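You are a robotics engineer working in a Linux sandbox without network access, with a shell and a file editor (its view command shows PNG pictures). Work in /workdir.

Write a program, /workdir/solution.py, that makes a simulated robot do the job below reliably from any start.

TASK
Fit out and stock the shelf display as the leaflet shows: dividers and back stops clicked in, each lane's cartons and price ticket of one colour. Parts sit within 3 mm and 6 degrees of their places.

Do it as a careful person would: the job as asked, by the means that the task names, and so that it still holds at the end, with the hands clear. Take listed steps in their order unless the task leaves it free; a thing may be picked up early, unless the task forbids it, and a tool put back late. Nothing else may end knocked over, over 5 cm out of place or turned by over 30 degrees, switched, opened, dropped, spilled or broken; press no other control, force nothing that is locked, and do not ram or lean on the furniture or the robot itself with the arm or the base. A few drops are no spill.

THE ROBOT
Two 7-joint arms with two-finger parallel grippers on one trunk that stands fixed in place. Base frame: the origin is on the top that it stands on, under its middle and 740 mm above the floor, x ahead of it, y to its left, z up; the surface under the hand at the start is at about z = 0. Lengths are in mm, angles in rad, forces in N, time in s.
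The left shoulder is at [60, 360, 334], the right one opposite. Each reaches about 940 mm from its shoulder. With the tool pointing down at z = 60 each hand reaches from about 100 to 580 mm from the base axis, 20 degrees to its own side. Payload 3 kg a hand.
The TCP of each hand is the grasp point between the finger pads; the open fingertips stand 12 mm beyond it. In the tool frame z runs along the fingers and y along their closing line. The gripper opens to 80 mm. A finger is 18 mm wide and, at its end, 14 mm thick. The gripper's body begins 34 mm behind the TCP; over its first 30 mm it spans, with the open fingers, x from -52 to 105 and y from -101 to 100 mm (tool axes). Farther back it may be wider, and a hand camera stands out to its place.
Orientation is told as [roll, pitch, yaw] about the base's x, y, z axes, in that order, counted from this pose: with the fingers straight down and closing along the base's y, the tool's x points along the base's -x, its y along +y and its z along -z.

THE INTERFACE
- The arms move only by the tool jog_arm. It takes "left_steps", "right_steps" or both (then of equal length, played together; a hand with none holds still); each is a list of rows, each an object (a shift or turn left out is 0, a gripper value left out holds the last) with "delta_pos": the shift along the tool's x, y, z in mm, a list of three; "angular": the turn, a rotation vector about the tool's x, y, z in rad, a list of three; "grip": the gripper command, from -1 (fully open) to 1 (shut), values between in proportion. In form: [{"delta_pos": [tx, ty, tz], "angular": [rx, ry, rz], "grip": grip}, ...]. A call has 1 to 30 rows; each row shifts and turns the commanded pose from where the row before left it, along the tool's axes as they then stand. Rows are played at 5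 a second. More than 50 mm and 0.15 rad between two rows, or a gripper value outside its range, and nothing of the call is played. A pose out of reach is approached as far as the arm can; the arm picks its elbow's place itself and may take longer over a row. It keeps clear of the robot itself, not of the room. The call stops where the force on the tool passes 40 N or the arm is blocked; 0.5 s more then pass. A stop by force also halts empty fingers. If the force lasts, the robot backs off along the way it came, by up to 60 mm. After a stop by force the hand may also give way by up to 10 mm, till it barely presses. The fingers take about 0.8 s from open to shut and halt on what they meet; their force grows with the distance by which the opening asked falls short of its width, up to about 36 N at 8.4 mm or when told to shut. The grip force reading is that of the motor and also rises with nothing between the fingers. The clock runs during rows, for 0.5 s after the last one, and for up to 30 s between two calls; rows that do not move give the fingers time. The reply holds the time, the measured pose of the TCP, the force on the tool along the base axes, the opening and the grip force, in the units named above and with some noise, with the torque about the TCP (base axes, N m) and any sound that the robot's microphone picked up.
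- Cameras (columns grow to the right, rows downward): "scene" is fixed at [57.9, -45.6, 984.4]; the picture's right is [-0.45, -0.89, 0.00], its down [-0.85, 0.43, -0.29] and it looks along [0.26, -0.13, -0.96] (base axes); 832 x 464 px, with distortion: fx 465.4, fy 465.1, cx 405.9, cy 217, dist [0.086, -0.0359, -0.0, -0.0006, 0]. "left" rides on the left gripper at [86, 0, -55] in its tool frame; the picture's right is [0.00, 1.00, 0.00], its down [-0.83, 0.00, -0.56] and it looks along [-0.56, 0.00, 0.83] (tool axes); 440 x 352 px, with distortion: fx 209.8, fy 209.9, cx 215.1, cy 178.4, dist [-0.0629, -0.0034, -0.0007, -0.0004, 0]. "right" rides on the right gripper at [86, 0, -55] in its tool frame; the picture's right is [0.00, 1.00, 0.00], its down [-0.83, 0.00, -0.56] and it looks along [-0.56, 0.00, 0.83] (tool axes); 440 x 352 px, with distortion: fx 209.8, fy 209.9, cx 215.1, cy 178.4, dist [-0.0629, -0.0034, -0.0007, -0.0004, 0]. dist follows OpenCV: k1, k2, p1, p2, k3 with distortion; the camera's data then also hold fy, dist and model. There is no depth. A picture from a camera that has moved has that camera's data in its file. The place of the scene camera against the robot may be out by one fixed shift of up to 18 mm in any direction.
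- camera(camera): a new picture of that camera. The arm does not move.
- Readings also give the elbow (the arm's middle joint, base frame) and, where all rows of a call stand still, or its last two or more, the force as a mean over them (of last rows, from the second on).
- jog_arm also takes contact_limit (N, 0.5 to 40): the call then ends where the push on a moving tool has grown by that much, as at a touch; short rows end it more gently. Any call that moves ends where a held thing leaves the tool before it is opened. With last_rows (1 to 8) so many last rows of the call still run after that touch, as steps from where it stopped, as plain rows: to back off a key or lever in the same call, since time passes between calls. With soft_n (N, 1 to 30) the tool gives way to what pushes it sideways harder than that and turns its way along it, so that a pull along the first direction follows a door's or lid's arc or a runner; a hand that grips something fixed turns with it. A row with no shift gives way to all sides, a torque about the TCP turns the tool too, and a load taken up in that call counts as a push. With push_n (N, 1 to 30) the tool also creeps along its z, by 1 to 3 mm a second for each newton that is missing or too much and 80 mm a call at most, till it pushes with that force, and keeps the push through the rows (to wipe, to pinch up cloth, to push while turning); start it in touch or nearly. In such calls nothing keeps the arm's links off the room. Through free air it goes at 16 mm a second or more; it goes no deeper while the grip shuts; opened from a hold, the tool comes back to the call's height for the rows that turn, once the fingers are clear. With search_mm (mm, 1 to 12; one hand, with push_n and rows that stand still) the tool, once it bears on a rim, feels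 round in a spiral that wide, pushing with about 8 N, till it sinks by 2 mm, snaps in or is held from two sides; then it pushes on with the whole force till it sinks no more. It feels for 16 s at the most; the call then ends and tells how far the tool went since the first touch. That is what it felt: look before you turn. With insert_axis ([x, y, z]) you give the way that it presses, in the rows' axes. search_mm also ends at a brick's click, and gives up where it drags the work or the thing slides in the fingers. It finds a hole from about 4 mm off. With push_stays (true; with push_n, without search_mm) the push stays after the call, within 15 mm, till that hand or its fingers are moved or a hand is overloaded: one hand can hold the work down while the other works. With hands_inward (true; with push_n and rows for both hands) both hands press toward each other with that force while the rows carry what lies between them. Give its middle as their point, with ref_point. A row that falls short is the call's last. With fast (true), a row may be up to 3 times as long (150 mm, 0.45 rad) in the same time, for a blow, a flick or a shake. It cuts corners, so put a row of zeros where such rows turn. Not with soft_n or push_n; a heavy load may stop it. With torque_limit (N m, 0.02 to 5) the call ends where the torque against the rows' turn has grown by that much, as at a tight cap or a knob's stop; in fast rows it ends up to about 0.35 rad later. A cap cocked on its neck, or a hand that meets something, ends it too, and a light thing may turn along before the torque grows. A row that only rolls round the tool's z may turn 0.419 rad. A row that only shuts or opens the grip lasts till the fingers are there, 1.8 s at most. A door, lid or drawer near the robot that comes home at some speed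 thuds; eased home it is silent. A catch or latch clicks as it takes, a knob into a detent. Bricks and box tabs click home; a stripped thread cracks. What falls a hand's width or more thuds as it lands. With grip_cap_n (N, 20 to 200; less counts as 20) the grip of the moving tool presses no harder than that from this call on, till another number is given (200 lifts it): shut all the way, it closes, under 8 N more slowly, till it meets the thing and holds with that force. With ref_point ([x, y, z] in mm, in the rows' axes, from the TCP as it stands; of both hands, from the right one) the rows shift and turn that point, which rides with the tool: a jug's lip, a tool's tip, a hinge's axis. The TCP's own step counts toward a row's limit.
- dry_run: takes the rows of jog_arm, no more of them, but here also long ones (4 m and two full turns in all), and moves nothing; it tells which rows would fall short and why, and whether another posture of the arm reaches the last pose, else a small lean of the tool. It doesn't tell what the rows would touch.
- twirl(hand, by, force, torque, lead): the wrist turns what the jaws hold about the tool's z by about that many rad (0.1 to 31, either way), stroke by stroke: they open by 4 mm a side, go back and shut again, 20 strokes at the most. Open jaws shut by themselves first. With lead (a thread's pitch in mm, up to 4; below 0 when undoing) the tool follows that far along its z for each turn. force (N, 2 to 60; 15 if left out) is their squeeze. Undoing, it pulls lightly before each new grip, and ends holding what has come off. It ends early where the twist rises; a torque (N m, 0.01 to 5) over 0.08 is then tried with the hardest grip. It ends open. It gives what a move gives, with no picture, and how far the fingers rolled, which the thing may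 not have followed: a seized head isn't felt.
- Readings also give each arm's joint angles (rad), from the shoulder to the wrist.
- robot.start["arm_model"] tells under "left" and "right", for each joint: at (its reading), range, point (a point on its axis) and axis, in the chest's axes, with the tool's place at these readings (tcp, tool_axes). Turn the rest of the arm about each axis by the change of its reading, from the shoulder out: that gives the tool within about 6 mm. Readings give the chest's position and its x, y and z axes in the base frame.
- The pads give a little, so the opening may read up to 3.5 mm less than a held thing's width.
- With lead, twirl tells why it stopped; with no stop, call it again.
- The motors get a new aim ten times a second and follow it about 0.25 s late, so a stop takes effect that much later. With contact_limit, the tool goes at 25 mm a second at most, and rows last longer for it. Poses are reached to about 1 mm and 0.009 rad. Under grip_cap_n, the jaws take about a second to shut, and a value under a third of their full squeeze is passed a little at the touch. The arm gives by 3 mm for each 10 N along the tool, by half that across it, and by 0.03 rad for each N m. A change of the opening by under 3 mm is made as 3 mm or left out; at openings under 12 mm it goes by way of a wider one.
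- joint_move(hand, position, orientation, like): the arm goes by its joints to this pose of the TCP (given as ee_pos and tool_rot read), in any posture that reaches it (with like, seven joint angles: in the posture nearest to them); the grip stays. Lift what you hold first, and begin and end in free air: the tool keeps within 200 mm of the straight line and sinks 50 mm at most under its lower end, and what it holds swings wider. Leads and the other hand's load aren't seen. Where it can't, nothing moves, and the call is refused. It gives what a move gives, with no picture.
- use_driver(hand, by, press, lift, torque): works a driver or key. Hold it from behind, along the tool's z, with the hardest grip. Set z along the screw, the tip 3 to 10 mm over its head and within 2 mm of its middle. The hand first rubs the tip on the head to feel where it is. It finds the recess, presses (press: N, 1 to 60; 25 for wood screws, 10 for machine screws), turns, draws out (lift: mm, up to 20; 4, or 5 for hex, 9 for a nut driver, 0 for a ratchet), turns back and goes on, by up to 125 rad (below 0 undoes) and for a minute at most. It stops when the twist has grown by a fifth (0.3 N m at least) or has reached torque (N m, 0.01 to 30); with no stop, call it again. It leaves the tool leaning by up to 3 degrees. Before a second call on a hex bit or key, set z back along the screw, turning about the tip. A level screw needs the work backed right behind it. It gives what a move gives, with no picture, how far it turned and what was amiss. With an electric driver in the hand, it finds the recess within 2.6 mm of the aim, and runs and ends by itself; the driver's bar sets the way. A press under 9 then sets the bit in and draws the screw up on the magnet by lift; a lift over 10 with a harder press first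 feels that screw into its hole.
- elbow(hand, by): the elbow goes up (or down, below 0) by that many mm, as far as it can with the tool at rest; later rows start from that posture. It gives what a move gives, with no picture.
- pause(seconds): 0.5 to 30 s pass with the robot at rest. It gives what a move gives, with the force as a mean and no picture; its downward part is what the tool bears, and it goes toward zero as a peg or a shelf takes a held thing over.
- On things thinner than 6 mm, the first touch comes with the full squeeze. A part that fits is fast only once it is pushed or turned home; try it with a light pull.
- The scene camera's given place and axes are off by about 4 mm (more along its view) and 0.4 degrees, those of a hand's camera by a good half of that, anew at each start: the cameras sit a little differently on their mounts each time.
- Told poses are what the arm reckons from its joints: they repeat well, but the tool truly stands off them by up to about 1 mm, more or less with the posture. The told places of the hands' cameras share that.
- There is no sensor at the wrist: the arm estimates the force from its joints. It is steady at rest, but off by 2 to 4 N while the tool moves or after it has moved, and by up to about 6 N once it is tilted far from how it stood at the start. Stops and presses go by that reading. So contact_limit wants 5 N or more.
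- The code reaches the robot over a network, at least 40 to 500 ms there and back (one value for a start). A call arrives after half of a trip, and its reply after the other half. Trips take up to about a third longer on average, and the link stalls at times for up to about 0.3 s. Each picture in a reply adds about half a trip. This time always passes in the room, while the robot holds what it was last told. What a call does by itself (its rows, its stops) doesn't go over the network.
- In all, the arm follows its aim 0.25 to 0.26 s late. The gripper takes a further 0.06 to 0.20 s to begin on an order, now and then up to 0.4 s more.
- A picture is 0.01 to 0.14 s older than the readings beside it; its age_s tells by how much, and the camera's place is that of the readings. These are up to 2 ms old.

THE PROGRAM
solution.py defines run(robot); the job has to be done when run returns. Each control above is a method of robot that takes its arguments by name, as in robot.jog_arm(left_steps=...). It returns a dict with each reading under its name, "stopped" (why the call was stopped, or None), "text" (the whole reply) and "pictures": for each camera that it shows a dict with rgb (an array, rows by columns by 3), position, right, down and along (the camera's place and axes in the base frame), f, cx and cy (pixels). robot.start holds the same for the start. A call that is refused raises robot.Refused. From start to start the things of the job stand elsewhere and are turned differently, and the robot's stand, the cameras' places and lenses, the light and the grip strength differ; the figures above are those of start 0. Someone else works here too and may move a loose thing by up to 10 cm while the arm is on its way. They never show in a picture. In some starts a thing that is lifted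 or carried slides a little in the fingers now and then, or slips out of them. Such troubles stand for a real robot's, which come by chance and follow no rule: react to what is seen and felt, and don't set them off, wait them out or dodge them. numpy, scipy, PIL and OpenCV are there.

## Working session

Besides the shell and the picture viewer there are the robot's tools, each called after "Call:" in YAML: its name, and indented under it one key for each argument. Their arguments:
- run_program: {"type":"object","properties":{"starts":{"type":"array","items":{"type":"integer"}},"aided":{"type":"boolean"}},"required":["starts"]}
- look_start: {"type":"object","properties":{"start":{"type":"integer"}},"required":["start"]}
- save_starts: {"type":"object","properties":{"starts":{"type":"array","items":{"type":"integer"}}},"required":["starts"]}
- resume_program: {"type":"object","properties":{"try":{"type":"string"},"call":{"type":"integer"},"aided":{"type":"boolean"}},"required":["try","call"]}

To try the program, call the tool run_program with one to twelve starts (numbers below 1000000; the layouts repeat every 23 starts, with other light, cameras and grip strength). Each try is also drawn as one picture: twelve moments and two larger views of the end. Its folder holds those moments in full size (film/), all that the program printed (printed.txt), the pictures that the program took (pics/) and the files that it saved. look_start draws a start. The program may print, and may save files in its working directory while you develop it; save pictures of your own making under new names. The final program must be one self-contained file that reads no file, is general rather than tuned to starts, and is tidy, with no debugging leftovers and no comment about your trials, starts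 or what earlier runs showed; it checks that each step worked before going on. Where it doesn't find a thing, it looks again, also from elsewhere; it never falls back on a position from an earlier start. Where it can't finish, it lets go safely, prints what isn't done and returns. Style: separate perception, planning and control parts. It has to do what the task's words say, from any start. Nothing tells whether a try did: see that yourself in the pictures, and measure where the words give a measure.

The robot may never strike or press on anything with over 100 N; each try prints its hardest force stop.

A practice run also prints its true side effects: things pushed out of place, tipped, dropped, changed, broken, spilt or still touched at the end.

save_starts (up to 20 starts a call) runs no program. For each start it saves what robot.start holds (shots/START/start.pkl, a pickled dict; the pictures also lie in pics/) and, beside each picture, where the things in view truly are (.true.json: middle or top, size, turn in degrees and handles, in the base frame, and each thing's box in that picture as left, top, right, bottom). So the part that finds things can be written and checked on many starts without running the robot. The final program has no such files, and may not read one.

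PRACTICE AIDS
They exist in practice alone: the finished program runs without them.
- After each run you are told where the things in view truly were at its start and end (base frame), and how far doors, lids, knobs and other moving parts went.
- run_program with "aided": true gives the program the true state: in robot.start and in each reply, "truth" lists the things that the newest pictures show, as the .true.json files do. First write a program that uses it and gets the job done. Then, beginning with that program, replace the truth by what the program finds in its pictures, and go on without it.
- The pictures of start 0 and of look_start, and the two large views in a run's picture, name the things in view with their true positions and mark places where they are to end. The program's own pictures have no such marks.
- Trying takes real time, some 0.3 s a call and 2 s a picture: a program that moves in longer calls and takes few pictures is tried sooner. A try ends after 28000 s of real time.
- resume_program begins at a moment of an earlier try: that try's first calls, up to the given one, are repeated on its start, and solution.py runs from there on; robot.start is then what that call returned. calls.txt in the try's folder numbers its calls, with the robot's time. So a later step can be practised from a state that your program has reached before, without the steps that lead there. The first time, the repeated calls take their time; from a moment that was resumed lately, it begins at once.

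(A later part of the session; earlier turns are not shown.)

```bash
cd /workdir; cat src/i_arms.py src/l_job.py; cat dev/simall.py
```

```text
# =============================================================================
# CONTROL: moving through free space and looking round
# =============================================================================

SURVEY_HEIGHT = 410.0
LONGEST_HOP = 520.0
SIDES = QUARTER + np.array([0.75, -0.75, np.pi])  # headings in a thing's frame: twice at its front, once at its back


class NoWay(Setback):
    pass


class Arms:
    """Moves one arm at a time round what is known of the workplace."""

    def __init__(self, rig, place):
        self.rig, self.place = rig, place
        self.hold = self.felt_at = None
        self.rng = np.random.default_rng(0)

    def load(self):
        """The boxes of the part that a hand holds."""
        return self.hold.boxes().at(self.rig.tool(self.hold.hand)) if self.hold else Boxes()

    def is_gripping(self, hand, grasp):
        return max(grasp.width - 4.0, 1.0) < self.rig.opening(hand) < grasp.span + 2.5

    def take_hold(self, hold):
        self.hold, self.felt_at = hold, self.rig.tool(hold.hand) @ hold.pose

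    def check_hold(self):
        """Notes where the held part has got to, or that it has slipped out."""
        hold = self.hold
        if hold and not self.is_gripping(hold.hand, hold.grasp):
            self.drop_hold("slipped out of the fingers")
        if hold:
            self.take_hold(hold)

    def drop_hold(self, why):
        """The held part counts as lost, halfway along its way since it was last felt."""
        hold, self.hold = self.hold, None
        hold.part.pose = between(self.felt_at, self.rig.tool(hold.hand) @ hold.pose, 0.5)
        self.place.lose(hold.part)
        raise Setback(f"the {hold.part.name} {why}", hold.part.middle())

    def look(self, hand):
        """A picture in which a held part is blanked out."""
        return self.rig.look(hand).without(self.load().grown(1.0))

    def space(self, hand, height=TALLEST_PART, other=None):
        """The room for an arm that is to stay above a height."""
        obstacles, load = self.place.room(height) + self.place.things(fine=False), None
        if self.hold and self.hold.hand == hand:
            load = spheres_round(self.hold.boxes())
        elif other is None:
            obstacles += self.load()
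        return Space(hand, obstacles, self.rig.joints(other_hand(hand)) if other is None else other, load)

    def go(self, hand, joints):
        """Goes to a posture, keeping above the parts as far as the way's two ends allow."""
        space, ends = self.space(hand), np.array([self.rig.joints(hand), joints])
        lowest = (sphere_places(hand, ends, space.load)[..., 2] - space.radius)[:, space.link >= 2].min()
        space = self.space(hand, np.clip(lowest - 15, 0, TALLEST_PART))
        way = space.way(*ends, self.rng, margin=25.0) or space.way(*ends, self.rng, margin=11.0)
        if way is None:
            raise NoWay(f"the {hand} arm finds no free way")
        for goal in way:
            start = self.rig.joints(hand)
            count = int(np.ceil(np.linalg.norm((goal - start) * JOINT_SWEEP) / LONGEST_HOP))
            for k in range(count):
                self._hop(hand, start + (goal - start) * (k + 1) / count)
                self.check_hold()

    def _hop(self, hand, joints, halvings=2):
        """One move by the joints; if that is refused, shorter ones, and in the end rows of the tool."""
        start = self.rig.joints(hand)
        if self.rig.hop(hand, joints):
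            return
        if halvings:
            self._hop(hand, (start + joints) / 2, halvings - 1)
            self._hop(hand, joints, halvings - 1)
            return
        self.rig.jog(hand, *[tool_pose(hand, q) for q in np.linspace(start, joints, 5)[1:]], step=15)
        if np.linalg.norm((self.rig.joints(hand) - joints) * JOINT_SWEEP) > 150:
            raise NoWay(f"the {hand} arm does not reach a posture")

    def rise(self, hand, height):
        """Draws the hand straight up, as far as that is within easy reach."""
        tool, joints = self.rig.aim[hand], self.rig.joints(hand)
        for _ in range(int(np.ceil((height - tool[2, 3]) / 20))):
            joints, reached = follow(hand, joints, shifted(tool, 20 * Z))
            if not reached or limit_margin(joints) < 0.03:
                break
            tool = shifted(tool, 20 * Z)
        if tool is not self.rig.aim[hand]:
            self.rig.jog(hand, tool, step=20)

    def park(self, hand):
        if np.abs(self.rig.joints(hand) - PARKED).max() > 0.15:
            self.rise(hand, TALLEST_PART + 50)
            self.go(hand, PARKED)

    def look_from(self, hands, cameras):
        """A picture from the first of the camera poses that one of the hands can take, or None."""
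        spaces = [self.space(hand, other=PARKED) for hand in hands]
        for camera, space in itertools.product(cameras, spaces):
            hand = space.hand
            joints, cost = space.viewing_postures(camera, self.rig.mount[hand])
            if len(joints):
                with contextlib.suppress(NoWay):
                    self.park(other_hand(hand))
                    self.rise(hand, TALLEST_PART + 50)
                    effort = np.linalg.norm((joints - self.rig.joints(hand)) * JOINT_SWEEP, axis=1) / 1000
                    self.go(hand, joints[np.argmin(cost + effort)])
                    if self.rig.opening(hand) < 60 and not (self.hold and self.hold.hand == hand):
                        self.rig.set_fingers(hand, FULL_OPENING)
                    return self.look(hand)
        return None

    def look_round(self, point, distance, headings, tilts=(0.55, 0.35, 0.8)):
        """Pictures of a spot on the bench from several sides."""
        hands, point = nearest_hands(point[1]), np.array([*point[:2], 30.0])
        views = [self.look_from(hands, cameras_round(point, distance, heading, tilts)) for heading in headings]
        return [view for view in views if view]

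    def sweep(self, columns):
        """Pictures of the bench from high up: along each column from the near side and from the far side."""
        views = []
        for hand in HANDS:
            mine = [y for y in columns if nearest_hands(y)[0] == hand]
            for x, y, heading in [(250, y, 0.0) for y in mine] + [(540, y, np.pi) for y in mine[::-1]]:
                cameras = [camera_pose((x + shift, y, SURVEY_HEIGHT), heading + turn, 0.35)
                           for shift in (0, 50, -50) for turn in (0, 0.4, -0.4)]
                views.append(self.look_from([hand], cameras))
        return [view for view in views if view]


def nearest_hands(y):
    return HANDS if y > -60 else HANDS[::-1]


# =============================================================================
# THE JOB
# =============================================================================

MOST_SETBACKS = 24  # for each of the leaflet's steps
MOST_DRAGS = 6
SWEEPS = np.linspace((950, 1080), (190, 310), 4).T  # where the cameras go, counted from the wall on the right


class Job:
    def __init__(self, robot):
        self.rig, self.place = Rig(robot), Workplace()
        self.arms, self.watch = Arms(self.rig, self.place), Watch(self.place)
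        self.handler = Handler(self.arms, self.watch)
        self.drags = 0
        self.turns = itertools.cycle((0.0, 0.6, -0.6))

    def run(self):
        try:
            self.survey()
        except Setback as setback:
            print(setback)
        if self.place.missing():
            print(f"Nothing is done, as this was not found: {', '.join(self.place.missing())}.")
        else:
            self.assemble()

    def survey(self):
        """Finds the kit, from more places if need be, and calibrates the cameras on it."""
        rig, place = self.rig, self.place
        views = [rig.view(hand, rig.robot.start["pictures"][hand]) for hand in HANDS]
        place.note_walls(views)
        for hand in HANDS:
            self.arms.rise(hand, TALLEST + 50)
        for columns in SWEEPS:
            views += self.arms.sweep(place.right + columns)
            self._calibrate(views, rough_mounts(views, rig.told_mount), [])
            place.note_walls(views)
            place.read_survey(views)
            if place.marks():
                self._calibrate(views, rig.mount, place.marks())
                place.read_survey(views)
            if not place.missing() and not place.lost:
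                break
        if not place.missing():
            self.watch.note_leaning(views)

    def _calibrate(self, views, mounts, marks):
        self.rig.mount = calibrate(views, mounts, marks, self.place.things() if marks else Boxes())
        for view in views:
            view.mount_at(self.rig.mount[view.hand])

    def assemble(self):
        """Goes through the leaflet's steps, and once more through those that could not be done."""
        for _ in range(2):
            self.take_steps()
        if self.arms.hold:
            self.attempt(self.handler.let_go)
        for hand in HANDS:
            self.attempt(self.arms.park, hand)
        for seat in self.place.open_seats(SEATS):
            print(f"Not done: the {seat.kind.name} at {seat.pose[:2, 3]} on the base.")

    def take_steps(self):
        """Takes the earliest step that is not done, and looks whether what stands loose in the display is still right.

        A step that had to be left open is taken up again as soon as a lost part has been found."""
        place, chances = self.place, [3] * len(STEPS)
        while due := [k for k, step in enumerate(STEPS) if chances[k] and place.open_seats(step)]:
            k, step, lost = due[0], STEPS[due[0]], len(place.lost)
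            self.fill(step)
            chances[k] = 0 if place.open_seats(step) else chances[k] - 1
            if not step[0].kind.clicks:
                self.attempt(self.inspect)
            if len(place.lost) < lost:
                chances[:k] = [max(count, 1) for count in chances[:k]]

    def fill(self, step):
        """Fills the seats of one step."""
        place, setbacks, may_drag, may_search = self.place, 0, True, True
        for _ in range(6 * len(step) + MOST_SETBACKS):
            seats = place.open_seats(step)
            if self.arms.hold:
                way = way_to_leave(place, self.arms.hold) if self.arms.hold.tries < 10 else None
                done = self.attempt(self.handler.leave, *way) if way else self.attempt(self.handler.let_go)
            elif not seats or setbacks >= MOST_SETBACKS:
                return
            else:
                early = early_drag(place) if may_drag and self.drags < MOST_DRAGS else None
                carry = early or next_carry(place, seats) or freeing_drag(place, seats) or rescue(place, seats)
                if carry:
                    done = self.attempt(self.handler.perform, carry)
                elif may_search:
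                    done = self.attempt(self.search, seats)
                else:
                    return
                self.drags += bool(early)
                may_drag, may_search = bool(early) or not done, bool(carry)
            setbacks += not done

    def attempt(self, action, *arguments):
        """Tries an action; after a setback the hands draw back and the cameras look again."""
        try:
            action(*arguments)
            return True
        except Setback as setback:
            print(setback)
            point = setback.point
        for _ in range(3):
            try:
                self.arms.check_hold()
                self.handler.withdraw()
                if point is not None:
                    self.look_again(point, next(self.turns))
                break
            except Setback as setback:
                print(setback)
                point = point if setback.point is None else setback.point
        return False

    def inspect(self):
        """Looks the display over; its fences and tickets show their faces only from low down at its front."""
        base = self.place.base
        front = self.arms.look_round(apply(base, TICKET_ROW * Y), 260, [yaw_of(base) + QUARTER], (0.85, 0.7, 0.55))
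        self.look_again(base[:3, 3], 0.0, *front)

    def look_again(self, point, turn, *views):
        """Looks at a spot from three sides, and over the whole bench if a part is missing there."""
        views = [*views, *self.arms.look_round(point, 290, yaw_of(self.place.base) + turn + SIDES)]
        self.watch.update(views, point)
        if self.place.lost:
            self.watch.update(views + self.arms.sweep(self.place.right + SWEEPS[0]), point)

    def search(self, seats):
        """With no way to go on, looks from nearer and from other sides at the parts needed, and on the boards."""
        place = self.place
        needed = dict.fromkeys(place.lost + [part for seat in seats for part in place.candidates(seat)])
        points = [part.middle() for part in needed] + [where[:3, 3] for where in place.boards.values()]
        for k, point in enumerate(points):
            if place.lost or k < len(needed):
                self.watch.update(self.arms.look_round(point, 230, (1.05, np.pi, -1.05)), point)


def run(robot):
    Job(robot).run()
exec(open('dev/load.py').read())
seed=int(sys.argv[1])
for n in map(int,sys.argv[2:]):
    W=layout(n); t=time.time(); out=[]; rng=np.random.default_rng(seed*100+n); drags_=0
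    def nz(T,s,a): return moved(T,np.array([*rng.normal(0,s,2),0,0,0,rng.normal(0,a)]))
    for b in list(W.boards): W.move(b,nz(W.boards[b],.7,.004))
    for p in W.parts:
        if p.is_loose(): p.pose=nz(p.pose,.7,.015)
    W.right+=rng.normal(0,3); W.ahead+=rng.normal(0,3)
    for step in STEPS:
        may=True
        for _ in range(25):
            seats=W.open_seats(step)
            if not seats: break
            e=early_drag(W) if may and drags_<6 else None
            c=e or next_carry(W,seats) or freeing_drag(W,seats) or rescue(W,seats)
            drags_+=bool(e); may=bool(e)
            if not c: out.append('NONE:'+step[0].kind.name); break
            g=c.take.grasp
            if c.slide: W.move(c.source.board,c.slide[-1]); out.append('drag-'+c.source.board.name)
            else:
                if not c.target.seat or c.cost>12: out.append('%s%s%.0f'%(c.source.part.kind.name[:3],'*' if g.span!=g.width else '',c.cost))
                W.note(c.source.part,c.target.where,c.target.seat); c.source.part.moves+=1
    print(n,round(time.time()-t),' '.join(out),flush=True)
```

```bash
cd /workdir; cat src/g_routes.py; cat src/h_rig.py; nproc
```

```text
# =============================================================================
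# PLANNING: from where a part is to its place, by way of regrasps if need be
# =============================================================================

USUAL_COST = 1.3  # of an access
REGRASP_COST = 4.0
MISHAP_COST = 2.0
UNSTEADY_COST = 7.0  # of standing a thin part on its edge
STAND_OFF = 70.0  # how far a hand stands back from the other before and after a handover


@dataclass
class Handover:
    """Where a part is passed on in the air, with the postures of the giving hand and of the one that stands off."""
    where: np.ndarray
    giver: np.ndarray
    taker: np.ndarray
    cost: float


@dataclass
class Carry:
    """A part's way from one station to another: in one grasp, from hand to hand, or as the handle of a sliding board."""
    cost: float
    source: Station
    take: Access
    target: Station
    leave: Access
    handover: Handover = None
    slide: list = None


@dataclass
class Hold:
    """A part in a hand: its pose in the tool's frame, the grasp in which it was taken, and where it is to go."""
    part: Part
    hand: str
    pose: np.ndarray
    grasp: Grasp
    target: Station
    tries: int = 0
    misses: int = 0

    def has_slid(self):
        return apart(inverse(self.pose), self.grasp.tool)[0] > 3.0

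    def boxes(self):
        return self.part.kind.boxes.at(self.pose)

    def true_grasp(self):
        return replace(self.grasp, tool=inverse(self.pose))


def cheapest(trials, limit=np.inf):
    """Each trial yields rising costs and at last its plan; the cheapest goes on, and those far on are favoured."""
    queue = [(0.0, 0, k, trial) for k, trial in enumerate(trials)]
    while queue:
        _, stage, k, trial = heapq.heappop(queue)
        found = next(trial, np.inf)
        if not isinstance(found, float):
            return found
        if found < limit:
            heapq.heappush(queue, (found - 0.25 * stage, stage + 1, k, trial))
    return None


def accesses(cost, ends):
    """A trial of the accesses (station, hand, grasp, taking), quick checks first; returns the cost and the accesses."""
    costs, found = [USUAL_COST] * len(ends), []
    yield cost + sum(costs)
    for k, (station, hand, grasp, taking) in enumerate(ends):
        costs[k] = float(station.least_cost(hand, grasp, taking))
        yield cost + sum(costs)
    for k, (station, hand, grasp, _) in enumerate(ends):
        found.append(station.access(hand, grasp))
        costs[k] = float(found[-1].cost) if found[-1] else np.inf
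        yield cost + sum(costs)
    return cost + sum(costs), found


def mishap_cost(part, hand, grasp):
    """What has gone wrong with a part counts against that hand, and most against grasps like the one that it used."""
    return float(sum(MISHAP_COST * count * (0.3 + 0.7 * (apart(grasp.tool, used.tool)[1] < 0.3))
                     for (side, used), count in part.mishaps.items() if side == hand and count))


def direct_trial(source, target, hand, grasp, backward):
    order = -1 if backward else 1
    ends = [(source, hand, grasp, True), (target, hand, grasp, False)]
    cost = grasp.cost + target.cost + mishap_cost(source.part, hand, grasp)
    cost, found = yield from accesses(cost, ends[::order])
    take, leave = found[::order]
    yield Carry(cost, source, take, target, leave)


def backed(tool, distance):
    return tool @ pose(-distance * Z)


@functools.cache
def handover_room(given, taken):
    """The least gap between two hands that pass a part on in these grasps."""
    giver, taker = (hand_boxes(grasp.width + 14) for grasp in (given, taken))
    return min(min(giver.at(given.tool).gap(taker.at(backed(taken.tool, back))),
                   giver.at(backed(given.tool, back)).gap(taker.at(taken.tool))) for back in (0, 15, 35, STAND_OFF))


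def find_handover(place, kind, hand, given, taken):
    """A handover from `hand` to the other, low over the bench, with both tools slanting down toward the part."""
    obstacles = place.room(TALLEST_PART)
    ahead, toward = given.tool[:3, 2], taken.tool[:3, 2]
    across = unit(ahead - toward) * (1 if hand == "right" else -1)
    up = -unit(ahead + toward)
    level = np.array([np.cross(across, up), across, up])
    hands = Boxes.joined(hand_boxes(grasp.width + 14).at(grasp.tool) for grasp in (given, taken)) + kind.boxes
    found = []
    for (x, y), yaw, tilt in itertools.product(((400, 0), (400, -120), (330, -50)), (0, 0.5, -0.5), (0, 0.4, -0.4)):
        where = pose((x, y, 0), rot_z(yaw) @ rot_y(tilt) @ level)
        where = shifted(where, (TALLEST_PART + HEADROOM + 10 - hands.at(where).corners()[..., 2].min()) * Z)
        giving, taking = where @ given.tool, where @ taken.tool
        if hands.at(where).gap(obstacles) < 25:
            continue
        givers, first = Space(hand, obstacles, PARKED).rated_postures([backed(giving, STAND_OFF), giving], margin=15)
        if len(givers):
            takers, second = Space(other_hand(hand), obstacles, givers[0]).rated_postures(
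                spaced([taking, backed(taking, STAND_OFF)], 35), near_work=True, margin=15)
            if len(takers):
                found.append(Handover(where, givers[0], takers[0], first[0] + second[0]))
                if found[-1].cost < 2:
                    break
    return min(found, key=lambda handover: handover.cost, default=None)


def passed_trial(place, source, target, hand, given, taken):
    ends = [(source, hand, given, True), (target, other_hand(hand), taken, False)]
    cost = REGRASP_COST + given.cost + taken.cost + target.cost + mishap_cost(source.part, hand, given)
    cost, (take, leave) = yield from accesses(cost + 1.0, ends)
    handover = handover_room(given, taken) > 6 and find_handover(place, source.part.kind, hand, given, taken)
    if handover:
        yield cost + handover.cost / 2 - 1.0
        yield Carry(cost + handover.cost / 2 - 1.0, source, take, target, leave, handover)


def best_carry(place, source, targets, limit=np.inf, backward=False, more=()):
    """The cheapest carry to any of the targets. A part that lies may go from hand to hand, which sets it upright."""
    grasps = [grasp for grasp in (*GRASPS[source.part.kind], *more) if (source.where @ grasp.tool)[2, 2] < -0.45]
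    trials = [direct_trial(source, target, hand, grasp, backward) for target in targets for grasp in grasps
              for hand in HANDS]
    if not is_upright(source.where):
        upright = [grasp for grasp in GRASPS[source.part.kind] if grasp.firm and grasp.cost < 1.2]
        trials += [passed_trial(place, source, target, hand, given, taken) for target in targets for given in grasps
                   for taken in upright if is_upright(target.where) and given.tool[:3, 2] @ taken.tool[:3, 2] < 0.3
                   for hand in HANDS]
    return cheapest(trials, limit)


def best_access(station, taking, limit=np.inf, more=()):
    def trial(hand, grasp):
        _, (access,) = yield from accesses(grasp.cost, [(station, hand, grasp, taking)])
        yield access

    return cheapest((trial(hand, grasp) for grasp in (*GRASPS[station.part.kind], *more) for hand in HANDS), limit)


def is_vacant(place, part, where):
    """Whether no other loose part stands where this one would."""
    others = Boxes.joined(other.boxes() for other in place.parts if other is not part and not other.seat)
    return part.kind.boxes.at(where).gap(others) > 0


def seat_stations(place, part, seat):
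    return [Station(place, part, place.base @ seat.pose @ like, 0.3 * k, seat, part.kind.rim)
            for k, like in enumerate(part.kind.likenesses) if is_vacant(place, part, place.base @ seat.pose)]


def bench_spots(place, part, count, away=()):
    """Free spots on the bench with the most room round them, preferring those that both hands reach."""
    spots = grid_of(np.arange(160, place.ahead - 110, 15.0), np.arange(place.right + 120, place.left(), 15.0), [8.0])
    around = place.room()[1:] + place.things([part], fine=False) + FOOT_ROOM
    room = around.distance(spots).min(-1) - part.kind.size[:2].max() / 2
    reach = np.array([np.linalg.norm((spots - SHOULDER[hand])[:, :2], axis=1) for hand in HANDS])
    awkward = (np.maximum(reach - 680, 0) + np.maximum(290 - reach, 0)).clip(0, 150).sum(0)
    merit = np.where(room > 20, np.minimum(room, 70) - 0.3 * awkward, -np.inf)
    for point in away:
        merit[np.linalg.norm((spots - point)[:, :2], axis=1) < 170] = -np.inf
    found = []
    while len(found) < count and merit.max(initial=-np.inf) > -np.inf:
        found.append(spots[merit.argmax(), :2])
        merit[np.linalg.norm(spots[:, :2] - found[-1], axis=1) < 100] = -np.inf
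    return found


def bench_stations(place, part, rest, count, away=(), cost=0.0):
    """Spots on the bench for a part that is tilted as in the pose `rest`."""
    rest = shifted(rest, -np.append(apply(rest, part.kind.middle)[:2], part.kind.boxes.at(rest).corners()[..., 2].min()))
    return [Station(place, part, flat_pose(*spot, yaw) @ rest, cost) for spot in bench_spots(place, part, count, away)
            for yaw in np.arange(0, 2 * np.pi / (len(part.kind.likenesses) if is_upright(rest) else 1), np.pi / 4)]


def clip_stations(place, part):
    """The holders' free clips that a part fits into."""
    poses = [where @ stand @ like for board, where in place.boards.items() for held, stand in board.stands
             if held.size[:2].min() == part.kind.size[:2].min() for like in part.kind.likenesses]
    return [Station(place, part, where, 1.0, rim=CLIP_HEIGHT) for where in poses if is_vacant(place, part, where)]


def resting_stations(place, part):
    """Where a part can wait between two carries."""
    kind = part.kind
    lying = [] if is_upright(part.pose) else bench_stations(place, part, kind.rest_of(part.pose), 4)
    if kind in (CARTON, STOP):
        return lying + bench_stations(place, part, np.eye(4), 4)
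    slots = [Station(place, part, place.base @ seat.pose @ like, rim=TICKET.rim) for seat in place.open_seats(SEATS)
             if kind in (FENCE, TICKET) and seat.kind is TICKET for like in kind.likenesses]
    on_edge = [] if kind is HEADER else bench_stations(place, part, np.eye(4), 2, cost=UNSTEADY_COST)
    on_edge += [Station(place, part, place.boards[RACK] @ flat_pose(x, 0, yaw, BOARD), UNSTEADY_COST + 2)
                for x in (-55, 55) for yaw in np.arange(4) * np.pi / 4 if kind in (FENCE, TICKET)]
    return lying + [station for station in clip_stations(place, part) + slots + on_edge
                    if is_vacant(place, part, station.where)
                    and (part not in place.parts or misplacement(kind, station.where, part.pose)[0] > 10)]


def waypoints(place, part, targets, limit=np.inf):
    """Ever more resting stations from which a part gets on to the targets: in one carry, then in two."""
    waiting, ends = resting_stations(place, part), list(targets)
    for _ in range(2):
        onward = [(rest, best_carry(place, rest, ends, limit - rest.cost - REGRASP_COST - 2, backward=True))
                  for rest in waiting]
        waiting = [rest for rest, carry in onward if not carry]
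        for rest, carry in onward:
            if carry:
                rest.cost += REGRASP_COST + carry.cost
                ends.append(rest)
        yield ends[len(targets):]


def route(place, part, seat, limit=np.inf):
    """The first carry of a part's cheapest way to its seat, with the cost of the whole way; None if there is none."""
    source, targets = Station(place, part, part.pose), seat_stations(place, part, seat)
    best = best_carry(place, source, targets, limit)
    limit = best.cost if best else limit
    more = [] if best or is_upright(part.pose) else source.rough_grasps()
    if limit > REGRASP_COST + 5 and best_access(source, True, more=more) and any(best_access(end, False) for end in targets):
        for rests in waypoints(place, part, targets, limit):
            best = best_carry(place, source, rests, limit) or more and best_carry(place, source, rests, limit, more=more) or best
            if best:
                break
    return best


# =============================================================================
# CONTROL: the robot's calls
# =============================================================================

class Setback(Exception):
    """A step did not work out; the job goes on from what it knows, after a new look at `point` if that is given."""

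    def __init__(self, what, point=None):
        super().__init__(what)
        self.point = point


class Rig:
    """The robot's controls in terms of poses, with its latest readings."""

    def __init__(self, robot):
        self.robot, self.reply = robot, robot.start
        self.aim = {hand: self.tool(hand) for hand in HANDS}
        self.told_mount = {hand: inverse(self.tool(hand)) @ View(robot.start["pictures"][hand]).camera
                           for hand in HANDS}
        self.mount = dict(self.told_mount)
        self.snaps = 0
        self.is_cramped = False  # whether the last jog ended at the limits of the arm itself

    def _call(self, control, **arguments):
        reply = getattr(self.robot, control)(**arguments)
        self.snaps += sum(line.startswith("heard") and "snap" in line for line in reply.get("text", "").splitlines())
        return reply

    def joints(self, hand):
        return np.array(self.reply[hand + "_joint angles"], float)

    def tool(self, hand):
        turn = Rotation.from_euler("xyz", self.reply[hand + "_tool_rot"]).as_matrix() @ TOOL_DOWN
        return pose(self.reply[hand + "_ee_pos"], turn)

    def opening(self, hand):
        return float(self.reply[hand + "_finger_gap"])

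    def force(self, hand):
        return np.array(self.reply[hand + "_force"], float)

    def view(self, hand, picture):
        view = View(picture, hand, self.opening(hand), {side: self.joints(side) for side in HANDS})
        view.tool = view.camera @ inverse(self.told_mount[hand])
        view.mount_at(self.mount[hand])
        return view

    def look(self, hand):
        return self.view(hand, self._call("camera", camera=hand)["pictures"][hand])

    def hop(self, hand, joints):
        """A short move by the joints; tells whether the robot took it on."""
        tool = tool_pose(hand, joints)
        angles = Rotation.from_matrix(tool[:3, :3] @ TOOL_DOWN).as_euler("xyz")
        try:
            self.reply = self._call("joint_move", hand=hand, position=tool[:3, 3].tolist(),
                                    orientation=angles.tolist(), like=joints.tolist())
        except self.robot.Refused:
            return False
        self.aim[hand] = self.tool(hand) if self.reply["stopped"] else tool
        if self.reply["stopped"]:
            raise Setback(f"the {hand} arm was {self.reply['stopped']}", self.aim[hand][:3, 3])
        return True

    def jog(self, hand, *tools, step=10.0, rest=0, **limits):
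        """Moves the tool along straight lines by `step` mm a row, and tells whether it got there."""
        chain = spaced([self.aim[hand], *tools], step)
        chain += chain[-1:] * rest
        for first in range(0, len(chain) - 1, 30):
            some = chain[first:first + 31]
            self.reply = self._call("jog_arm", **{hand + "_steps": rows_along(some)}, **limits)
            here, stopped = self.tool(hand), self.reply["stopped"] or ""
            lag = 0 if stopped or "push_n" in limits else apart(here, some[-1])[0]
            self.is_cramped = ("robot's body" in stopped or "passed its limit" in stopped and "push_n" in limits
                               or lag > 8 and "contact_limit" in limits
                               or lag > 2 and any("out of reach" in key for key in self.reply))
            if "row's line" in stopped:
                self.aim[hand] = min(spaced(some, 0.2), key=lambda tool: apart(tool, here)[0])
            else:
                self.aim[hand] = here if stopped or self.is_cramped or "push_n" in limits else some[-1]
            if stopped or self.is_cramped:
                return False
        return True

    def press(self, hand, force, *tools, rest=10, **feeling):
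        """Pushes straight down, on the spot or along a way; tells whether feeling round has found a hole."""
        down = (-self.aim[hand][2, :3]).tolist()
        self.jog(hand, *tools, step=3, rest=rest, push_n=force, insert_axis=down, **feeling)
        return "held from two sides" in (self.reply["stopped"] or "")

    def corrected(self, hand, tool):
        """What to aim at to reach a tool pose, given by how much the arm now lags behind its aim."""
        aim, here = self.aim[hand], self.tool(hand)
        return pose(tool[:3, 3] + aim[:3, 3] - here[:3, 3], aim[:3, :3] @ here[:3, :3].T @ tool[:3, :3])

    def set_fingers(self, hand, opening, **limits):
        command = float(np.clip(1 - 2 * opening / FULL_OPENING, -1, 1))
        self.reply = self._call("jog_arm", **{hand + "_steps": [{"grip": command}]}, **limits)


def rows_along(tools):
    changes = [inverse(a) @ b for a, b in zip(tools, tools[1:])]
    return [{"delta_pos": change[:3, 3].tolist(), "angular": rotvec_of(change[:3, :3]).tolist()} for change in changes]
2
```

```bash
cd /workdir; python3 - <<'EOF'
exec(open('dev/sub.py').read())
sub('f_motion.py',
'''SELF_PAIRS = ''','''STRAIGHT_WRIST_COST = 5.0  # with its wrist straight, the arm jerks when it bears hard on something
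SELF_PAIRS = ''',
'''    def rated_postures(self, tools, near_work=False, margin=8.0, start=None):
        """Postures at the last tool pose, and their costs, in which the arm has followed all the poses; best first."""
''','''    def rated_postures(self, tools, near_work=False, margin=8.0, start=None, bearing=False):
        """Postures at the last tool pose, and their costs, in which the arm has followed all the poses; best first.

        With `bearing`, the tool is to bear hard on something at the first pose."""
''',
'''            cost = np.maximum(cost, posture_cost(self.hand, joints) + 3 * np.exp(-np.maximum(room, 0) / 20))
''','''            cost = np.maximum(cost, posture_cost(self.hand, joints) + 3 * np.exp(-np.maximum(room, 0) / 20))
            if bearing and not k:
                cost += STRAIGHT_WRIST_COST * np.exp(-(joints[:, 5] / 0.18) ** 2)
''')
sub('g_grasps.py',
'''        self.finger_room = functools.cache(self._finger_room)
''','''        self.bearing = bool(seat) and part.kind.clicks or any(part.kind is kind for kind, _ in BASE.handles)
        self.finger_room = functools.cache(self._finger_room)
''',
'''        return self.spaces[hand].rated_postures([self.where @ grasp.tool], near_work=True)
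''','''        return self._rated(hand, [self.where @ grasp.tool])
''',
'''    def _postures(self, hand, grasp):
''','''    def _rated(self, hand, tools, start=None):
        return self.spaces[hand].rated_postures(tools, near_work=True, start=start, bearing=self.bearing)

    def _postures(self, hand, grasp):
''',
'''self.spaces[hand].rated_postures(spaced(tools, 50), near_work=True, start=start[:30:2])''','''self._rated(hand, spaced(tools, 50), start[:30:2])''')
sub('k_handler.py',
'''        self.rig.jog(hand, *[where @ grip for where in carry.slide[1:]], step=3, contact_limit=HARDEST_PUSH)
        self.rig.jog(hand, self.rig.corrected(hand, carry.slide[-1] @ grip), step=2, contact_limit=HARDEST_PUSH)
        self.rig.jog(hand, rest=3, soft_n=3)
''','''        slid = (self.rig.jog(hand, *[where @ grip for where in carry.slide[1:]], step=3, contact_limit=HARDEST_PUSH)
                and self.rig.jog(hand, self.rig.corrected(hand, carry.slide[-1] @ grip), step=2, contact_limit=HARDEST_PUSH))
        if slid:
            self.rig.jog(hand, rest=3, soft_n=3)
        else:
            self.place.out_of_reach.append((hand, self.rig.tool(hand)[:3, 3]))
''')
EOF
cat > dev/simq.py <<'EOF'
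exec(open('dev/load.py').read())
seed=int(sys.argv[1])
def bottom(a):
    q=a.joints[0]
    for t in spaced(a.tools,30): q,_=follow(a.hand,q,t)
    return q
for n in map(int,sys.argv[2:]):
    W=layout(n); t=time.time(); out=[]; rng=np.random.default_rng(seed*100+n); drags_=0
    def nz(T,s,a): return moved(T,np.array([*rng.normal(0,s,2),0,0,0,rng.normal(0,a)]))
    for b in list(W.boards): W.move(b,nz(W.boards[b],.7,.004))
    for p in W.parts:
        if p.is_loose(): p.pose=nz(p.pose,.7,.015)
    W.right+=rng.normal(0,3); W.ahead+=rng.normal(0,3)
    for step in STEPS:
        if not step[0].kind.clicks: continue
        may=True
        for _ in range(25):
            seats=W.open_seats(step)
            if not seats: break
            e=early_drag(W) if may and drags_<6 else None
            c=e or next_carry(W,seats) or freeing_drag(W,seats) or rescue(W,seats)
            drags_+=bool(e); may=bool(e)
            if not c: out.append('NONE:'+step[0].kind.name); break
            g=c.take.grasp
            if c.slide:
                q=bottom(c.take); grip=inverse(c.slide[0])@c.take.tools[-1]; qs=[]
                for w in c.slide: q,_=follow(c.take.hand,q,w@grip); qs.append(q[5])
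                out.append('drag-%s[%s %s c%.1f+%.1f q6 %.2f..%.2f q3 %.2f d%.0f]'%(c.source.board.name,c.take.hand[0],c.source.part.kind.name,c.take.cost,c.leave.cost,qs[0],qs[-1],q[2],apart(c.slide[0],c.slide[-1])[0]))
                W.move(c.source.board,c.slide[-1])
            else:
                out.append('%s%s(%s %.1f q6 %.2f)'%(c.source.part.kind.name[:3],'' if c.target.seat else '~',c.leave.hand[0],c.cost,bottom(c.leave)[5]))
                W.note(c.source.part,c.target.where,c.target.seat); c.source.part.moves+=1
    print(n,round(time.time()-t),' '.join(out),flush=True)
EOF
cat dev/load.py | head -30; grep -n "handles\|STEPS\|leeway" src/d_models.py src/e_workplace.py; grep -n "out_of_reach" src/*.py
export OMP_NUM_THREADS=1 OPENBLAS_NUM_THREADS=1
(timeout 200 python3 dev/simq.py 1 20 14 3 16 > /tmp/q1.txt 2>&1 &  timeout 200 python3 dev/simq.py 1 7 11 19 9 > /tmp/q2.txt 2>&1; wait); cat /tmp/q1.txt /tmp/q2.txt
```

```text
import glob,pickle,sys,time,json
_src=''.join(open(f).read() for f in sorted(glob.glob('/workdir/src/*.py')))
open('/tmp/_all.py','w').write(_src)
exec(compile(_src,'/tmp/_all.py','exec'))
np.set_printoptions(precision=2,suppress=True,linewidth=170)
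def rundir(run): return glob.glob(f'/workdir/runs/{run:03d}_*')[0] if isinstance(run,int) else f'/workdir/runs/{run[0]:03d}_start{run[1]}'
def log(run): return pickle.load(open(rundir(run)+'/log.pkl','rb'))
def startof(run): return int(rundir(run).split('start')[-1].split('_')[0])
def shots(run):
    S=pickle.load(open(rundir(run)+'/shots.pkl','rb'))
    for s in S:
        if s['rgb'].ndim<3: s['rgb']=cv2.imdecode(s['rgb'],1)
    return S
def start(s): return pickle.load(open(f'/workdir/shots/{s}/start.pkl','rb'))
def toolof(rd,h): return pose(rd[h+'_ee_pos'],Rotation.from_euler('xyz',rd[h+'_tool_rot']).as_matrix()@TOOL_DOWN)
class _R: pass
def rigof(st):
    r=_R(); r.start=st; return Rig(r)
def viewsof(run,calib=True,S=None,ncal=10):
    S=shots(run) if S is None else S
    if isinstance(run,int) and run<10: g=rigof(start(startof(run)))
    else: g=rigof({**S[0]['read'],'pictures':{'left':S[0],'right':S[1]}})
    V=[]
    for s in S:
        if s['cam']=='scene': continue
        g.reply=s['read']; v=g.view(s['cam'],s); v.truth=s['truth']; v.tag=s.get('tag'); v.call=s.get('call'); V.append(v)
    if calib:
        for h in HANDS:
            W=[v for v in V[:ncal] if v.hand==h and v.opening>60]
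            if W: g.mount[h]=rough_mounts(W,g.told_mount)[h]
src/d_models.py:160:    `stands` are the kinds and poses of the parts that come in its clips, and `handles` those of pairs of walls by which
src/d_models.py:161:    it can be gripped. It may be slid by `leeway` mm from where it stood."""
src/d_models.py:165:    handles: list = ()
src/d_models.py:166:    leeway: float = 0.0
src/d_models.py:219:STEPS = [[Seat(DIVIDER, pose((x, 0, PLATE))) for x in DIVIDER_PLACES],
src/d_models.py:222:SEATS = [seat for step in STEPS for seat in step]
src/e_workplace.py:49:        self.out_of_reach = []  # hands, and the spots that they have failed to get to
src/g_grasps.py:202:        self.failures = Counter(hand for hand, spot in place.out_of_reach if np.linalg.norm(spot - where[:3, 3]) < 20)
src/k_handler.py:54:            self.place.out_of_reach.append((hand, self.rig.tool(hand)[:3, 3]))
src/k_handler.py:138:            self.place.out_of_reach.append((hand, station.where[:3, 3]))
20 18 car~(r 1.8 q6 0.42) drag-base[r stop's seat c3.1+4.6 q6 0.83..0.89 q3 -1.16 d67] div(r 3.4 q6 0.47) div(r 3.3 q6 0.36) div(l 3.5 q6 0.92) div(r 13.9 q6 -0.34) bac(r 2.1 q6 0.54) bac(r 4.1 q6 0.71) bac(r 2.9 q6 0.46)
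14 11 drag-base[r header's slot c1.3+1.8 q6 0.32..0.29 q3 0.55 d41] div(r 3.4 q6 0.41) div(r 2.5 q6 0.39) div(r 2.7 q6 0.55) div(r 3.3 q6 0.56) bac(l 1.6 q6 0.32) bac(l 0.8 q6 0.39) bac(l 1.6 q6 0.37)
3 4 drag-base[r stop's seat c1.6+1.4 q6 0.32..0.33 q3 2.58 d20] div(r 2.6 q6 0.30) div(r 2.2 q6 0.25) div(r 2.0 q6 0.25) div(r 1.8 q6 0.41) bac(l 1.9 q6 0.33) bac(l 1.5 q6 0.41) bac(l 2.4 q6 0.34)
16 7 drag-base[l header's slot c0.7+0.4 q6 0.34..0.40 q3 0.30 d47] div(r 2.2 q6 0.35) div(r 2.8 q6 0.27) div(r 1.8 q6 0.51) div(r 6.4 q6 0.01) bac(l 1.3 q6 0.42) bac(l 2.9 q6 0.37) bac(r 8.7 q6 0.23)
7 121 div(r 2.3 q6 0.32) div(r 2.9 q6 0.22) div(r 1.5 q6 0.43) div(l 2.2 q6 0.66) bac(l 2.3 q6 0.28) bac(r 10.4 q6 0.83) bac~(r 14.1 q6 0.43) bac(l 6.2 q6 0.51)
11 7 div(r 2.3 q6 0.32) div(r 2.1 q6 0.45) div(l 2.3 q6 0.48) div~(r 11.1 q6 0.34) div(l 2.4 q6 0.64) bac(l 2.1 q6 0.28) bac(l 0.9 q6 0.61) bac(r 4.7 q6 0.26)
19 18 div(r 3.0 q6 0.76) div(l 2.3 q6 0.61) div(r 2.4 q6 0.42) div(r 2.4 q6 0.39) bac(l 2.4 q6 0.58) bac(l 3.9 q6 0.42) bac~(l 11.7 q6 0.33) bac(l 5.8 q6 0.49)
9 6 drag-base[l stop's seat c0.8+0.7 q6 0.90..0.87 q3 0.34 d75] div(l 2.7 q6 0.57) div(l 1.1 q6 0.77) div(l 0.9 q6 0.98) div(r 2.0 q6 0.47) bac(r 3.5 q6 0.28) bac(r 4.1 q6 0.64) bac(l 6.6 q6 0.88)
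```

```bash
cd /workdir; sed -n 1,75p src/e_workplace.py; sed -n 155,222p src/d_models.py
export OMP_NUM_THREADS=1 OPENBLAS_NUM_THREADS=1
sed -e 's/^seed=/STRAIGHT_WRIST_COST=0.0\nseed=/' dev/simq.py > dev/simq0.py
(timeout 200 python3 dev/simq0.py 1 20 14 3 16 9 > /tmp/q1o.txt 2>&1 &  timeout 200 python3 dev/simq0.py 1 7 11 19 > /tmp/q2o.txt 2>&1; wait); cat /tmp/q1o.txt /tmp/q2o.txt
```

```text
# =============================================================================
# PERCEPTION: what is known of the workplace
# =============================================================================

BENCH_FRONT, BENCH_MIDDLE = -85.0, (350.0, -300.0, 0.0)
TALLEST = 270.0  # nothing on the bench stands higher than this
TALLEST_PART = 140.0
TALLEST_LOOSE = 90.0


@dataclass(eq=False)
class Part:
    kind: Kind
    colour: str
    pose: np.ndarray
    seat: Seat = None
    mishaps: Counter = field(default_factory=Counter)  # for each hand and grasp
    moves: int = 0

    @property
    def edges(self):
        return self.kind.edges[self.colour]

    @property
    def name(self):
        return self.kind.name if len(self.kind.colours) == 1 else f"{self.colour} {self.kind.name}"

    def boxes(self):
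        return self.kind.boxes.at(self.pose)

    def middle(self):
        return apply(self.pose, self.kind.middle)

    def is_loose(self):
        """Whether it is neither in its seat nor in a clip."""
        return not self.seat and (self.kind in (CARTON, STOP) or not is_upright(self.pose))


class Workplace:
    """The bench and the things on it, as the pictures have shown them."""

    def __init__(self):
        self.ahead = self.right = 0.0
        self.leaflet = self.lanes = None
        self.boards, self.homes = {}, {}  # their poses now, and before the robot slid them
        self.parts, self.lost = [], []
        self.out_of_reach = []  # hands, and the spots that they have failed to get to

    @property
    def base(self):
        return self.boards[BASE]

    def left(self):
        """Where the kit ends to the left; other people's things may stand beyond."""
        return max(board.plate.at(where).corners()[..., 1].max() for board, where in self.boards.items()) + 25

    def room(self, height=0.0):
        """Walls, leaflet and the bench, filled to a height; what is not known is taken to be full."""
        known = not self.missing()
        left = self.left() if known else -2500
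        boxes = Boxes.spanning((BENCH_FRONT, 1500, -2500, 2500, -100, height if known else TALLEST_PART),
                               (self.ahead, 1500, -2500, 2500, 0, 2000), (-1000, 1500, -2500, self.right, 0, 2000),
                               (170, 400, left, 2500, 0, 75), (400, 1500, left, 2500, 0, TALLEST))
        return boxes + LEAFLET_BOXES.at(self.leaflet) if known else boxes

    def things(self, without=(), fine=True):
        """The boards and the parts."""
        boards = [(BASE_BULK if board is BASE and not fine else board.boxes).at(where)
                  for board, where in self.boards.items() if board not in without]
        return Boxes.joined(boards + [part.boxes() for part in self.parts if part not in without])

    def candidates(self, seat):
        return [part for part in self.parts

@dataclass(eq=False)
class Board:
    """A flat thing that parts stand on; its plate is the first of its boxes.

    `stands` are the kinds and poses of the parts that come in its clips, and `handles` those of pairs of walls by which
    it can be gripped. It may be slid by `leeway` mm from where it stood."""
    name: str
    boxes: Boxes
    stands: list
    handles: list = ()
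    leeway: float = 0.0

    def __post_init__(self):
        self.plate, self.height = self.boxes[:1], 2 * self.boxes.half[0, 2]


def holder_boxes(plate, clips):
    return Boxes.spanning((*plate, 0, BOARD), *[(*clip, BOARD, BOARD + CLIP_HEIGHT) for clip in clips])


def wall_pairs(name, size, spots, floor, yaw=0.0):
    kind = Kind(name, size, 0, ("dark",))
    return [(kind, flat_pose(x, y, yaw, floor)) for x, y in spots]


BASE_EDGES, BASE_BOXES = base_model()
BASE_BULK = Boxes.spanning((-113, 113, -98, 98, 0, PLATE + 10), (-105, 105, 80, 92, 0, PLATE + 21))
BASE = Board("base", BASE_BOXES, [],
             wall_pairs("header's slot", (18, 11, 21), [(x, HEADER_ROW) for x in LANES], PLATE)
             + wall_pairs("stop's seat", (18, 43, 6), [(x, STOP_ROW - 7) for x in LANES], PLATE, QUARTER)
             + wall_pairs("front slots", (18, 34, 7), [(x, (FENCE_ROW + TICKET_ROW) / 2) for x in LANES], PLATE), 85.0)
RACK_COLUMNS, TRAY_COLUMNS = (-69, -23, 23, 69), (-75, 0, 75)
RACK = Board("rack", holder_boxes((-103, 103, -80, 166), [(x - 10, x + 10, 149, 161) for x in (-74, 74)]
                                  + [(x - 7, x + 7, y - 8, y + 8) for x in RACK_COLUMNS for y in (-52, 52)]),
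             [(DIVIDER, pose((x, 0, BOARD))) for x in RACK_COLUMNS] + [(HEADER, pose((0, 155, BOARD)))])
TRAY_CLIPS = [(x, y) for y in (0, -48) for x in TRAY_COLUMNS]
TRAY = Board("tray", holder_boxes((-113, 113, -70, 93), [(x - 13, x + 13, y - 5, y + 5) for x, y in TRAY_CLIPS]),
             [(TICKET if y else FENCE, pose((x, y, BOARD))) for x, y in TRAY_CLIPS],
             wall_pairs("tray's clip", (26, 10, CLIP_HEIGHT), TRAY_CLIPS, BOARD), 42.0)
TRAY_STOPS = [pose((x, 66, BOARD)) for x in TRAY_COLUMNS]
LEAFLET_SHEET = pose(turn=rot_x(np.pi / 3))
LEAFLET_PLAN = (61.5, 140.5, 13, 81.5)
LEAFLET_EDGES, LEAFLET_BOXES = leaflet_model()
LEAFLET_TILES = Boxes.spanning(*[(x, x + 54, y, y + 62, -6, 0) for x in range(-216, 216, 54)
                                 for y in range(-8, 300, 62)]).at(LEAFLET_SHEET)


@dataclass(eq=False)
class Seat:
    """A part's place in the base's frame; `lane` counts from the left, for parts that go by colour."""
    kind: Kind
    pose: np.ndarray
    lane: int = None

    def colour(self, lanes):
        return self.kind.colours[0] if self.lane is None else lanes[self.lane]


def lane_seats(kind, y):
    return [Seat(kind, pose((LANES[lane], y, PLATE)), lane if len(kind.colours) > 1 else None) for lane in (0, 2, 1)]


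# The leaflet's steps. Within a step the middle lane comes last, so that the fingers have neighbours only there.
STEPS = [[Seat(DIVIDER, pose((x, 0, PLATE))) for x in DIVIDER_PLACES],
         lane_seats(STOP, STOP_ROW), lane_seats(FENCE, FENCE_ROW), *[lane_seats(CARTON, y) for y in CARTON_ROWS],
         lane_seats(TICKET, TICKET_ROW), [Seat(HEADER, pose((0, HEADER_ROW, PLATE)))]]
SEATS = [seat for step in STEPS for seat in step]
20 21 car~(r 1.8 q6 0.42) drag-base[r stop's seat c3.1+1.4 q6 0.83..0.89 q3 -1.16 d67] div(r 2.7 q6 0.17) div(r 3.7 q6 0.30) div(l 3.5 q6 0.92) div(r 13.8 q6 -0.35) bac(r 2.0 q6 0.16) bac(r 4.1 q6 0.71) bac(r 2.9 q6 0.46)
14 4 drag-base[r header's slot c0.9+0.8 q6 0.21..0.18 q3 0.26 d41] div(r 2.8 q6 0.08) div(r 2.7 q6 0.39) div(r 2.7 q6 0.55) div(r 3.3 q6 0.56) bac(l 1.2 q6 0.29) bac(l 0.7 q6 0.33) bac(l 1.4 q6 0.30)
3 4 drag-base[r stop's seat c0.7+0.7 q6 0.18..0.19 q3 0.19 d20] div(r 1.8 q6 0.21) div(r 1.4 q6 0.22) div(r 1.6 q6 0.55) div(r 1.6 q6 0.62) bac(l 1.4 q6 0.23) bac(l 1.5 q6 0.40) bac(l 2.2 q6 0.31)
16 7 drag-base[l header's slot c0.7+0.3 q6 0.30..0.37 q3 0.13 d47] div(r 2.6 q6 0.23) div(r 1.6 q6 0.16) div(r 2.2 q6 0.12) div(l 3.0 q6 0.68) bac(l 1.3 q6 0.38) bac(l 2.7 q6 0.34) bac(r 7.7 q6 0.14)
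9 6 drag-base[l stop's seat c0.8+0.7 q6 0.90..0.87 q3 0.34 d75] div(l 2.7 q6 0.57) div(l 1.1 q6 0.77) div(l 0.9 q6 0.98) div(r 2.0 q6 0.47) bac(r 3.6 q6 0.20) bac(r 4.1 q6 0.64) bac(l 6.6 q6 0.88)
7 116 div(r 1.4 q6 0.20) div(r 1.7 q6 0.12) div(r 3.3 q6 0.08) div(l 2.1 q6 0.81) bac(l 2.0 q6 0.05) bac(r 10.4 q6 0.83) bac~(r 14.1 q6 0.43) bac(l 6.2 q6 0.49)
11 6 div(r 1.4 q6 0.20) div(r 2.0 q6 0.12) div(r 2.3 q6 0.42) div~(r 11.1 q6 0.34) div(l 2.4 q6 0.64) bac(l 1.6 q6 0.04) bac(l 0.9 q6 0.61) bac(r 4.2 q6 0.45)
19 17 div(r 3.0 q6 0.76) div(r 2.3 q6 0.12) div(l 2.1 q6 0.70) div(r 2.4 q6 0.39) bac(l 2.5 q6 0.17) bac(l 3.9 q6 -0.11) bac~(l 11.7 q6 0.33) bac(l 5.8 q6 0.49)
```

```bash
cd /workdir; ls -d runs/052_* runs/053* runs/054* runs/055*; cat dev/seq.py | head -30; ls runs/053*; head -c 2500 runs/053*/printed.txt; python3 dev/seq.py runs/052_start112 40 100 | cut -c1-220
```

```text
runs/052_start102
runs/052_start103
runs/052_start105
runs/052_start106
runs/052_start107
runs/052_start108
runs/052_start109
runs/052_start110
runs/052_start111
runs/052_start112
runs/053_start112
runs/054_start112
runs/055_start112
import sys,glob,json,numpy as np
d=sys.argv[1]; a,b=int(sys.argv[2]),int(sys.argv[3])
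L=[l.split() for l in open(d+'/calls.txt')]
pics=sorted((f for f in glob.glob(d+'/pics/*.json') if '/000_' not in f),key=lambda f:int(f.split('/')[-1].split('_')[0]))
k=0; t0=0; out=''
for l in L:
    n,t,name=int(l[0]),float(l[1]),l[3]
    if name=='camera':
        j=json.load(open(pics[k])); f=pics[k].split('/')[-1][:-5]; k+=1
        R=np.array([j['right'],j['down'],j['along']]).T; M=np.array([[0,1,0],[-.83,0,-.56],[-.56,0,.83]]).T
        T=R@M.T; tcp=np.array(j['position'])-T@[86,0,-55]
        if a<=n<=b: print(out,f"| {n} {t:.0f}s {f} tcp{tcp.round().astype(int).tolist()} lean{np.degrees(np.arccos(min(1,-T[2,2]))):.0f}")
        out=''
    else: out+=('J' if name=='joint_move' else f' {t-t0:.1f}')
    t0=t
calls.txt
film
film.png
printed.txt
solution.py
t: 147.3
right_ee_pos: [368.8, -452.3, 19.6]
right_tool_rot: [0.0, 0.005, -1.625]
right_force: [1.7, 2.3, -0.2]
right_torque: [-0.32, 0.4, 0.16]
right_finger_gap: 42.7
right_gripper_force: 27.9
right_joint angles: [-0.099, 0.304, 0.007, 2.836, 0.82, 0.003, 0.71]
right_elbow: [231.9, -377.0, 611.2]
right joints allow a turn about the tool's z of: [1.745, -5.934]
head pan, tilt: [-0.66, 1.031]
stops so far: 1, the hardest at 80 N
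stopped in row 14 (right hand): the force on the tool passed its limit at 80 N (the readings are from after the stop); the commanded pose is now the measured one
 1.1 1.2 1.3 1.2 1.8 1.4 1.5 3.6JJ | 46 99s 056_right tcp[489, -80, 237] lean0
 6.9 | 48 106s 059_right tcp[490, -81, 106] lean0
 1.2 1.1 1.4 1.3 0.8 1.2 1.0 1.6 0.9 | 58 116s 070_right tcp[489, -81, 107] lean0
 1.7 2.8 5.1JJ | 64 131s 078_right tcp[417, -453, 186] lean0
 6.9 1.6 | 67 140s 082_right tcp[348, -437, 36] lean0
 1.1 0.9 1.0 1.4 3.2 1.8 1.1 2.0 1.6 3.6 | 78 157s 095_right tcp[394, -484, 186] lean0
 3.9 0.8JJJJJJ | 87 173s 105_left tcp[378, -351, 184] lean0
 7.2 | 89 181s 108_left tcp[379, -351, 37] lean0
 1.2 1.2 1.1 1.0 4.5 1.0 1.1 1.0 1.7 3.5 | 100 198s 120_left tcp[413, -351, 184] lean0
```

```bash
cd /workdir; export OMP_NUM_THREADS=1 OPENBLAS_NUM_THREADS=1
sed -e 's/if not step\[0\].kind.clicks: continue/if step is not STEPS[0]: continue/' -e 's/^            g=c.take.grasp/            if c.target.seat: break/' dev/simq.py > dev/simd.py;  sed -e 's/^seed=/STRAIGHT_WRIST_COST=0.0\nseed=/' dev/simd.py > dev/simd0.py
( (for s in 2 3 4 5 6 7; do timeout 100 python3 dev/simd.py $s 20; done > /tmp/d1.txt 2>&1) &  (for s in 2 3 4 5 6 7; do timeout 100 python3 dev/simd0.py $s 20; done > /tmp/d0.txt 2>&1); wait); cat /tmp/d1.txt; echo; cat /tmp/d0.txt
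```

```text
20 7 car~(r 1.7 q6 0.43) drag-base[r stop's seat c3.1+4.6 q6 0.85..0.92 q3 -1.16 d67]
20 7 car~(r 1.8 q6 0.43) drag-base[r stop's seat c3.1+2.8 q6 0.85..0.91 q3 -1.16 d67]
20 8 car~(r 1.8 q6 0.42) drag-base[r stop's seat c3.1+4.5 q6 0.83..0.89 q3 -1.15 d67]
20 8 car~(r 1.8 q6 0.43) drag-base[r stop's seat c3.1+4.5 q6 0.85..0.91 q3 -1.16 d67]
20 7 car~(r 1.7 q6 0.43) drag-base[r stop's seat c3.1+4.5 q6 0.83..0.89 q3 -1.16 d67]
20 7 car~(r 1.8 q6 0.42) drag-base[r stop's seat c3.1+4.6 q6 0.87..0.93 q3 -1.17 d67]

20 10 car~(r 1.7 q6 0.43) drag-base[r stop's seat c3.1+1.4 q6 0.85..0.92 q3 -1.16 d67]
20 8 car~(r 1.8 q6 0.43) drag-base[r stop's seat c3.1+1.4 q6 0.85..0.91 q3 -1.16 d67]
20 8 car~(r 1.8 q6 0.42) drag-base[r stop's seat c3.1+1.4 q6 0.83..0.89 q3 -1.15 d67]
20 9 car~(r 1.8 q6 0.43) drag-base[r stop's seat c3.1+1.4 q6 0.85..0.91 q3 -1.16 d67]
20 11 car~(r 1.7 q6 0.43) drag-base[r stop's seat c3.1+1.4 q6 0.83..0.89 q3 -1.16 d67]
20 8 car~(r 1.8 q6 0.42) drag-base[r stop's seat c3.9+1.4 q6 -0.06..0.08 q3 -0.15 d67]
```

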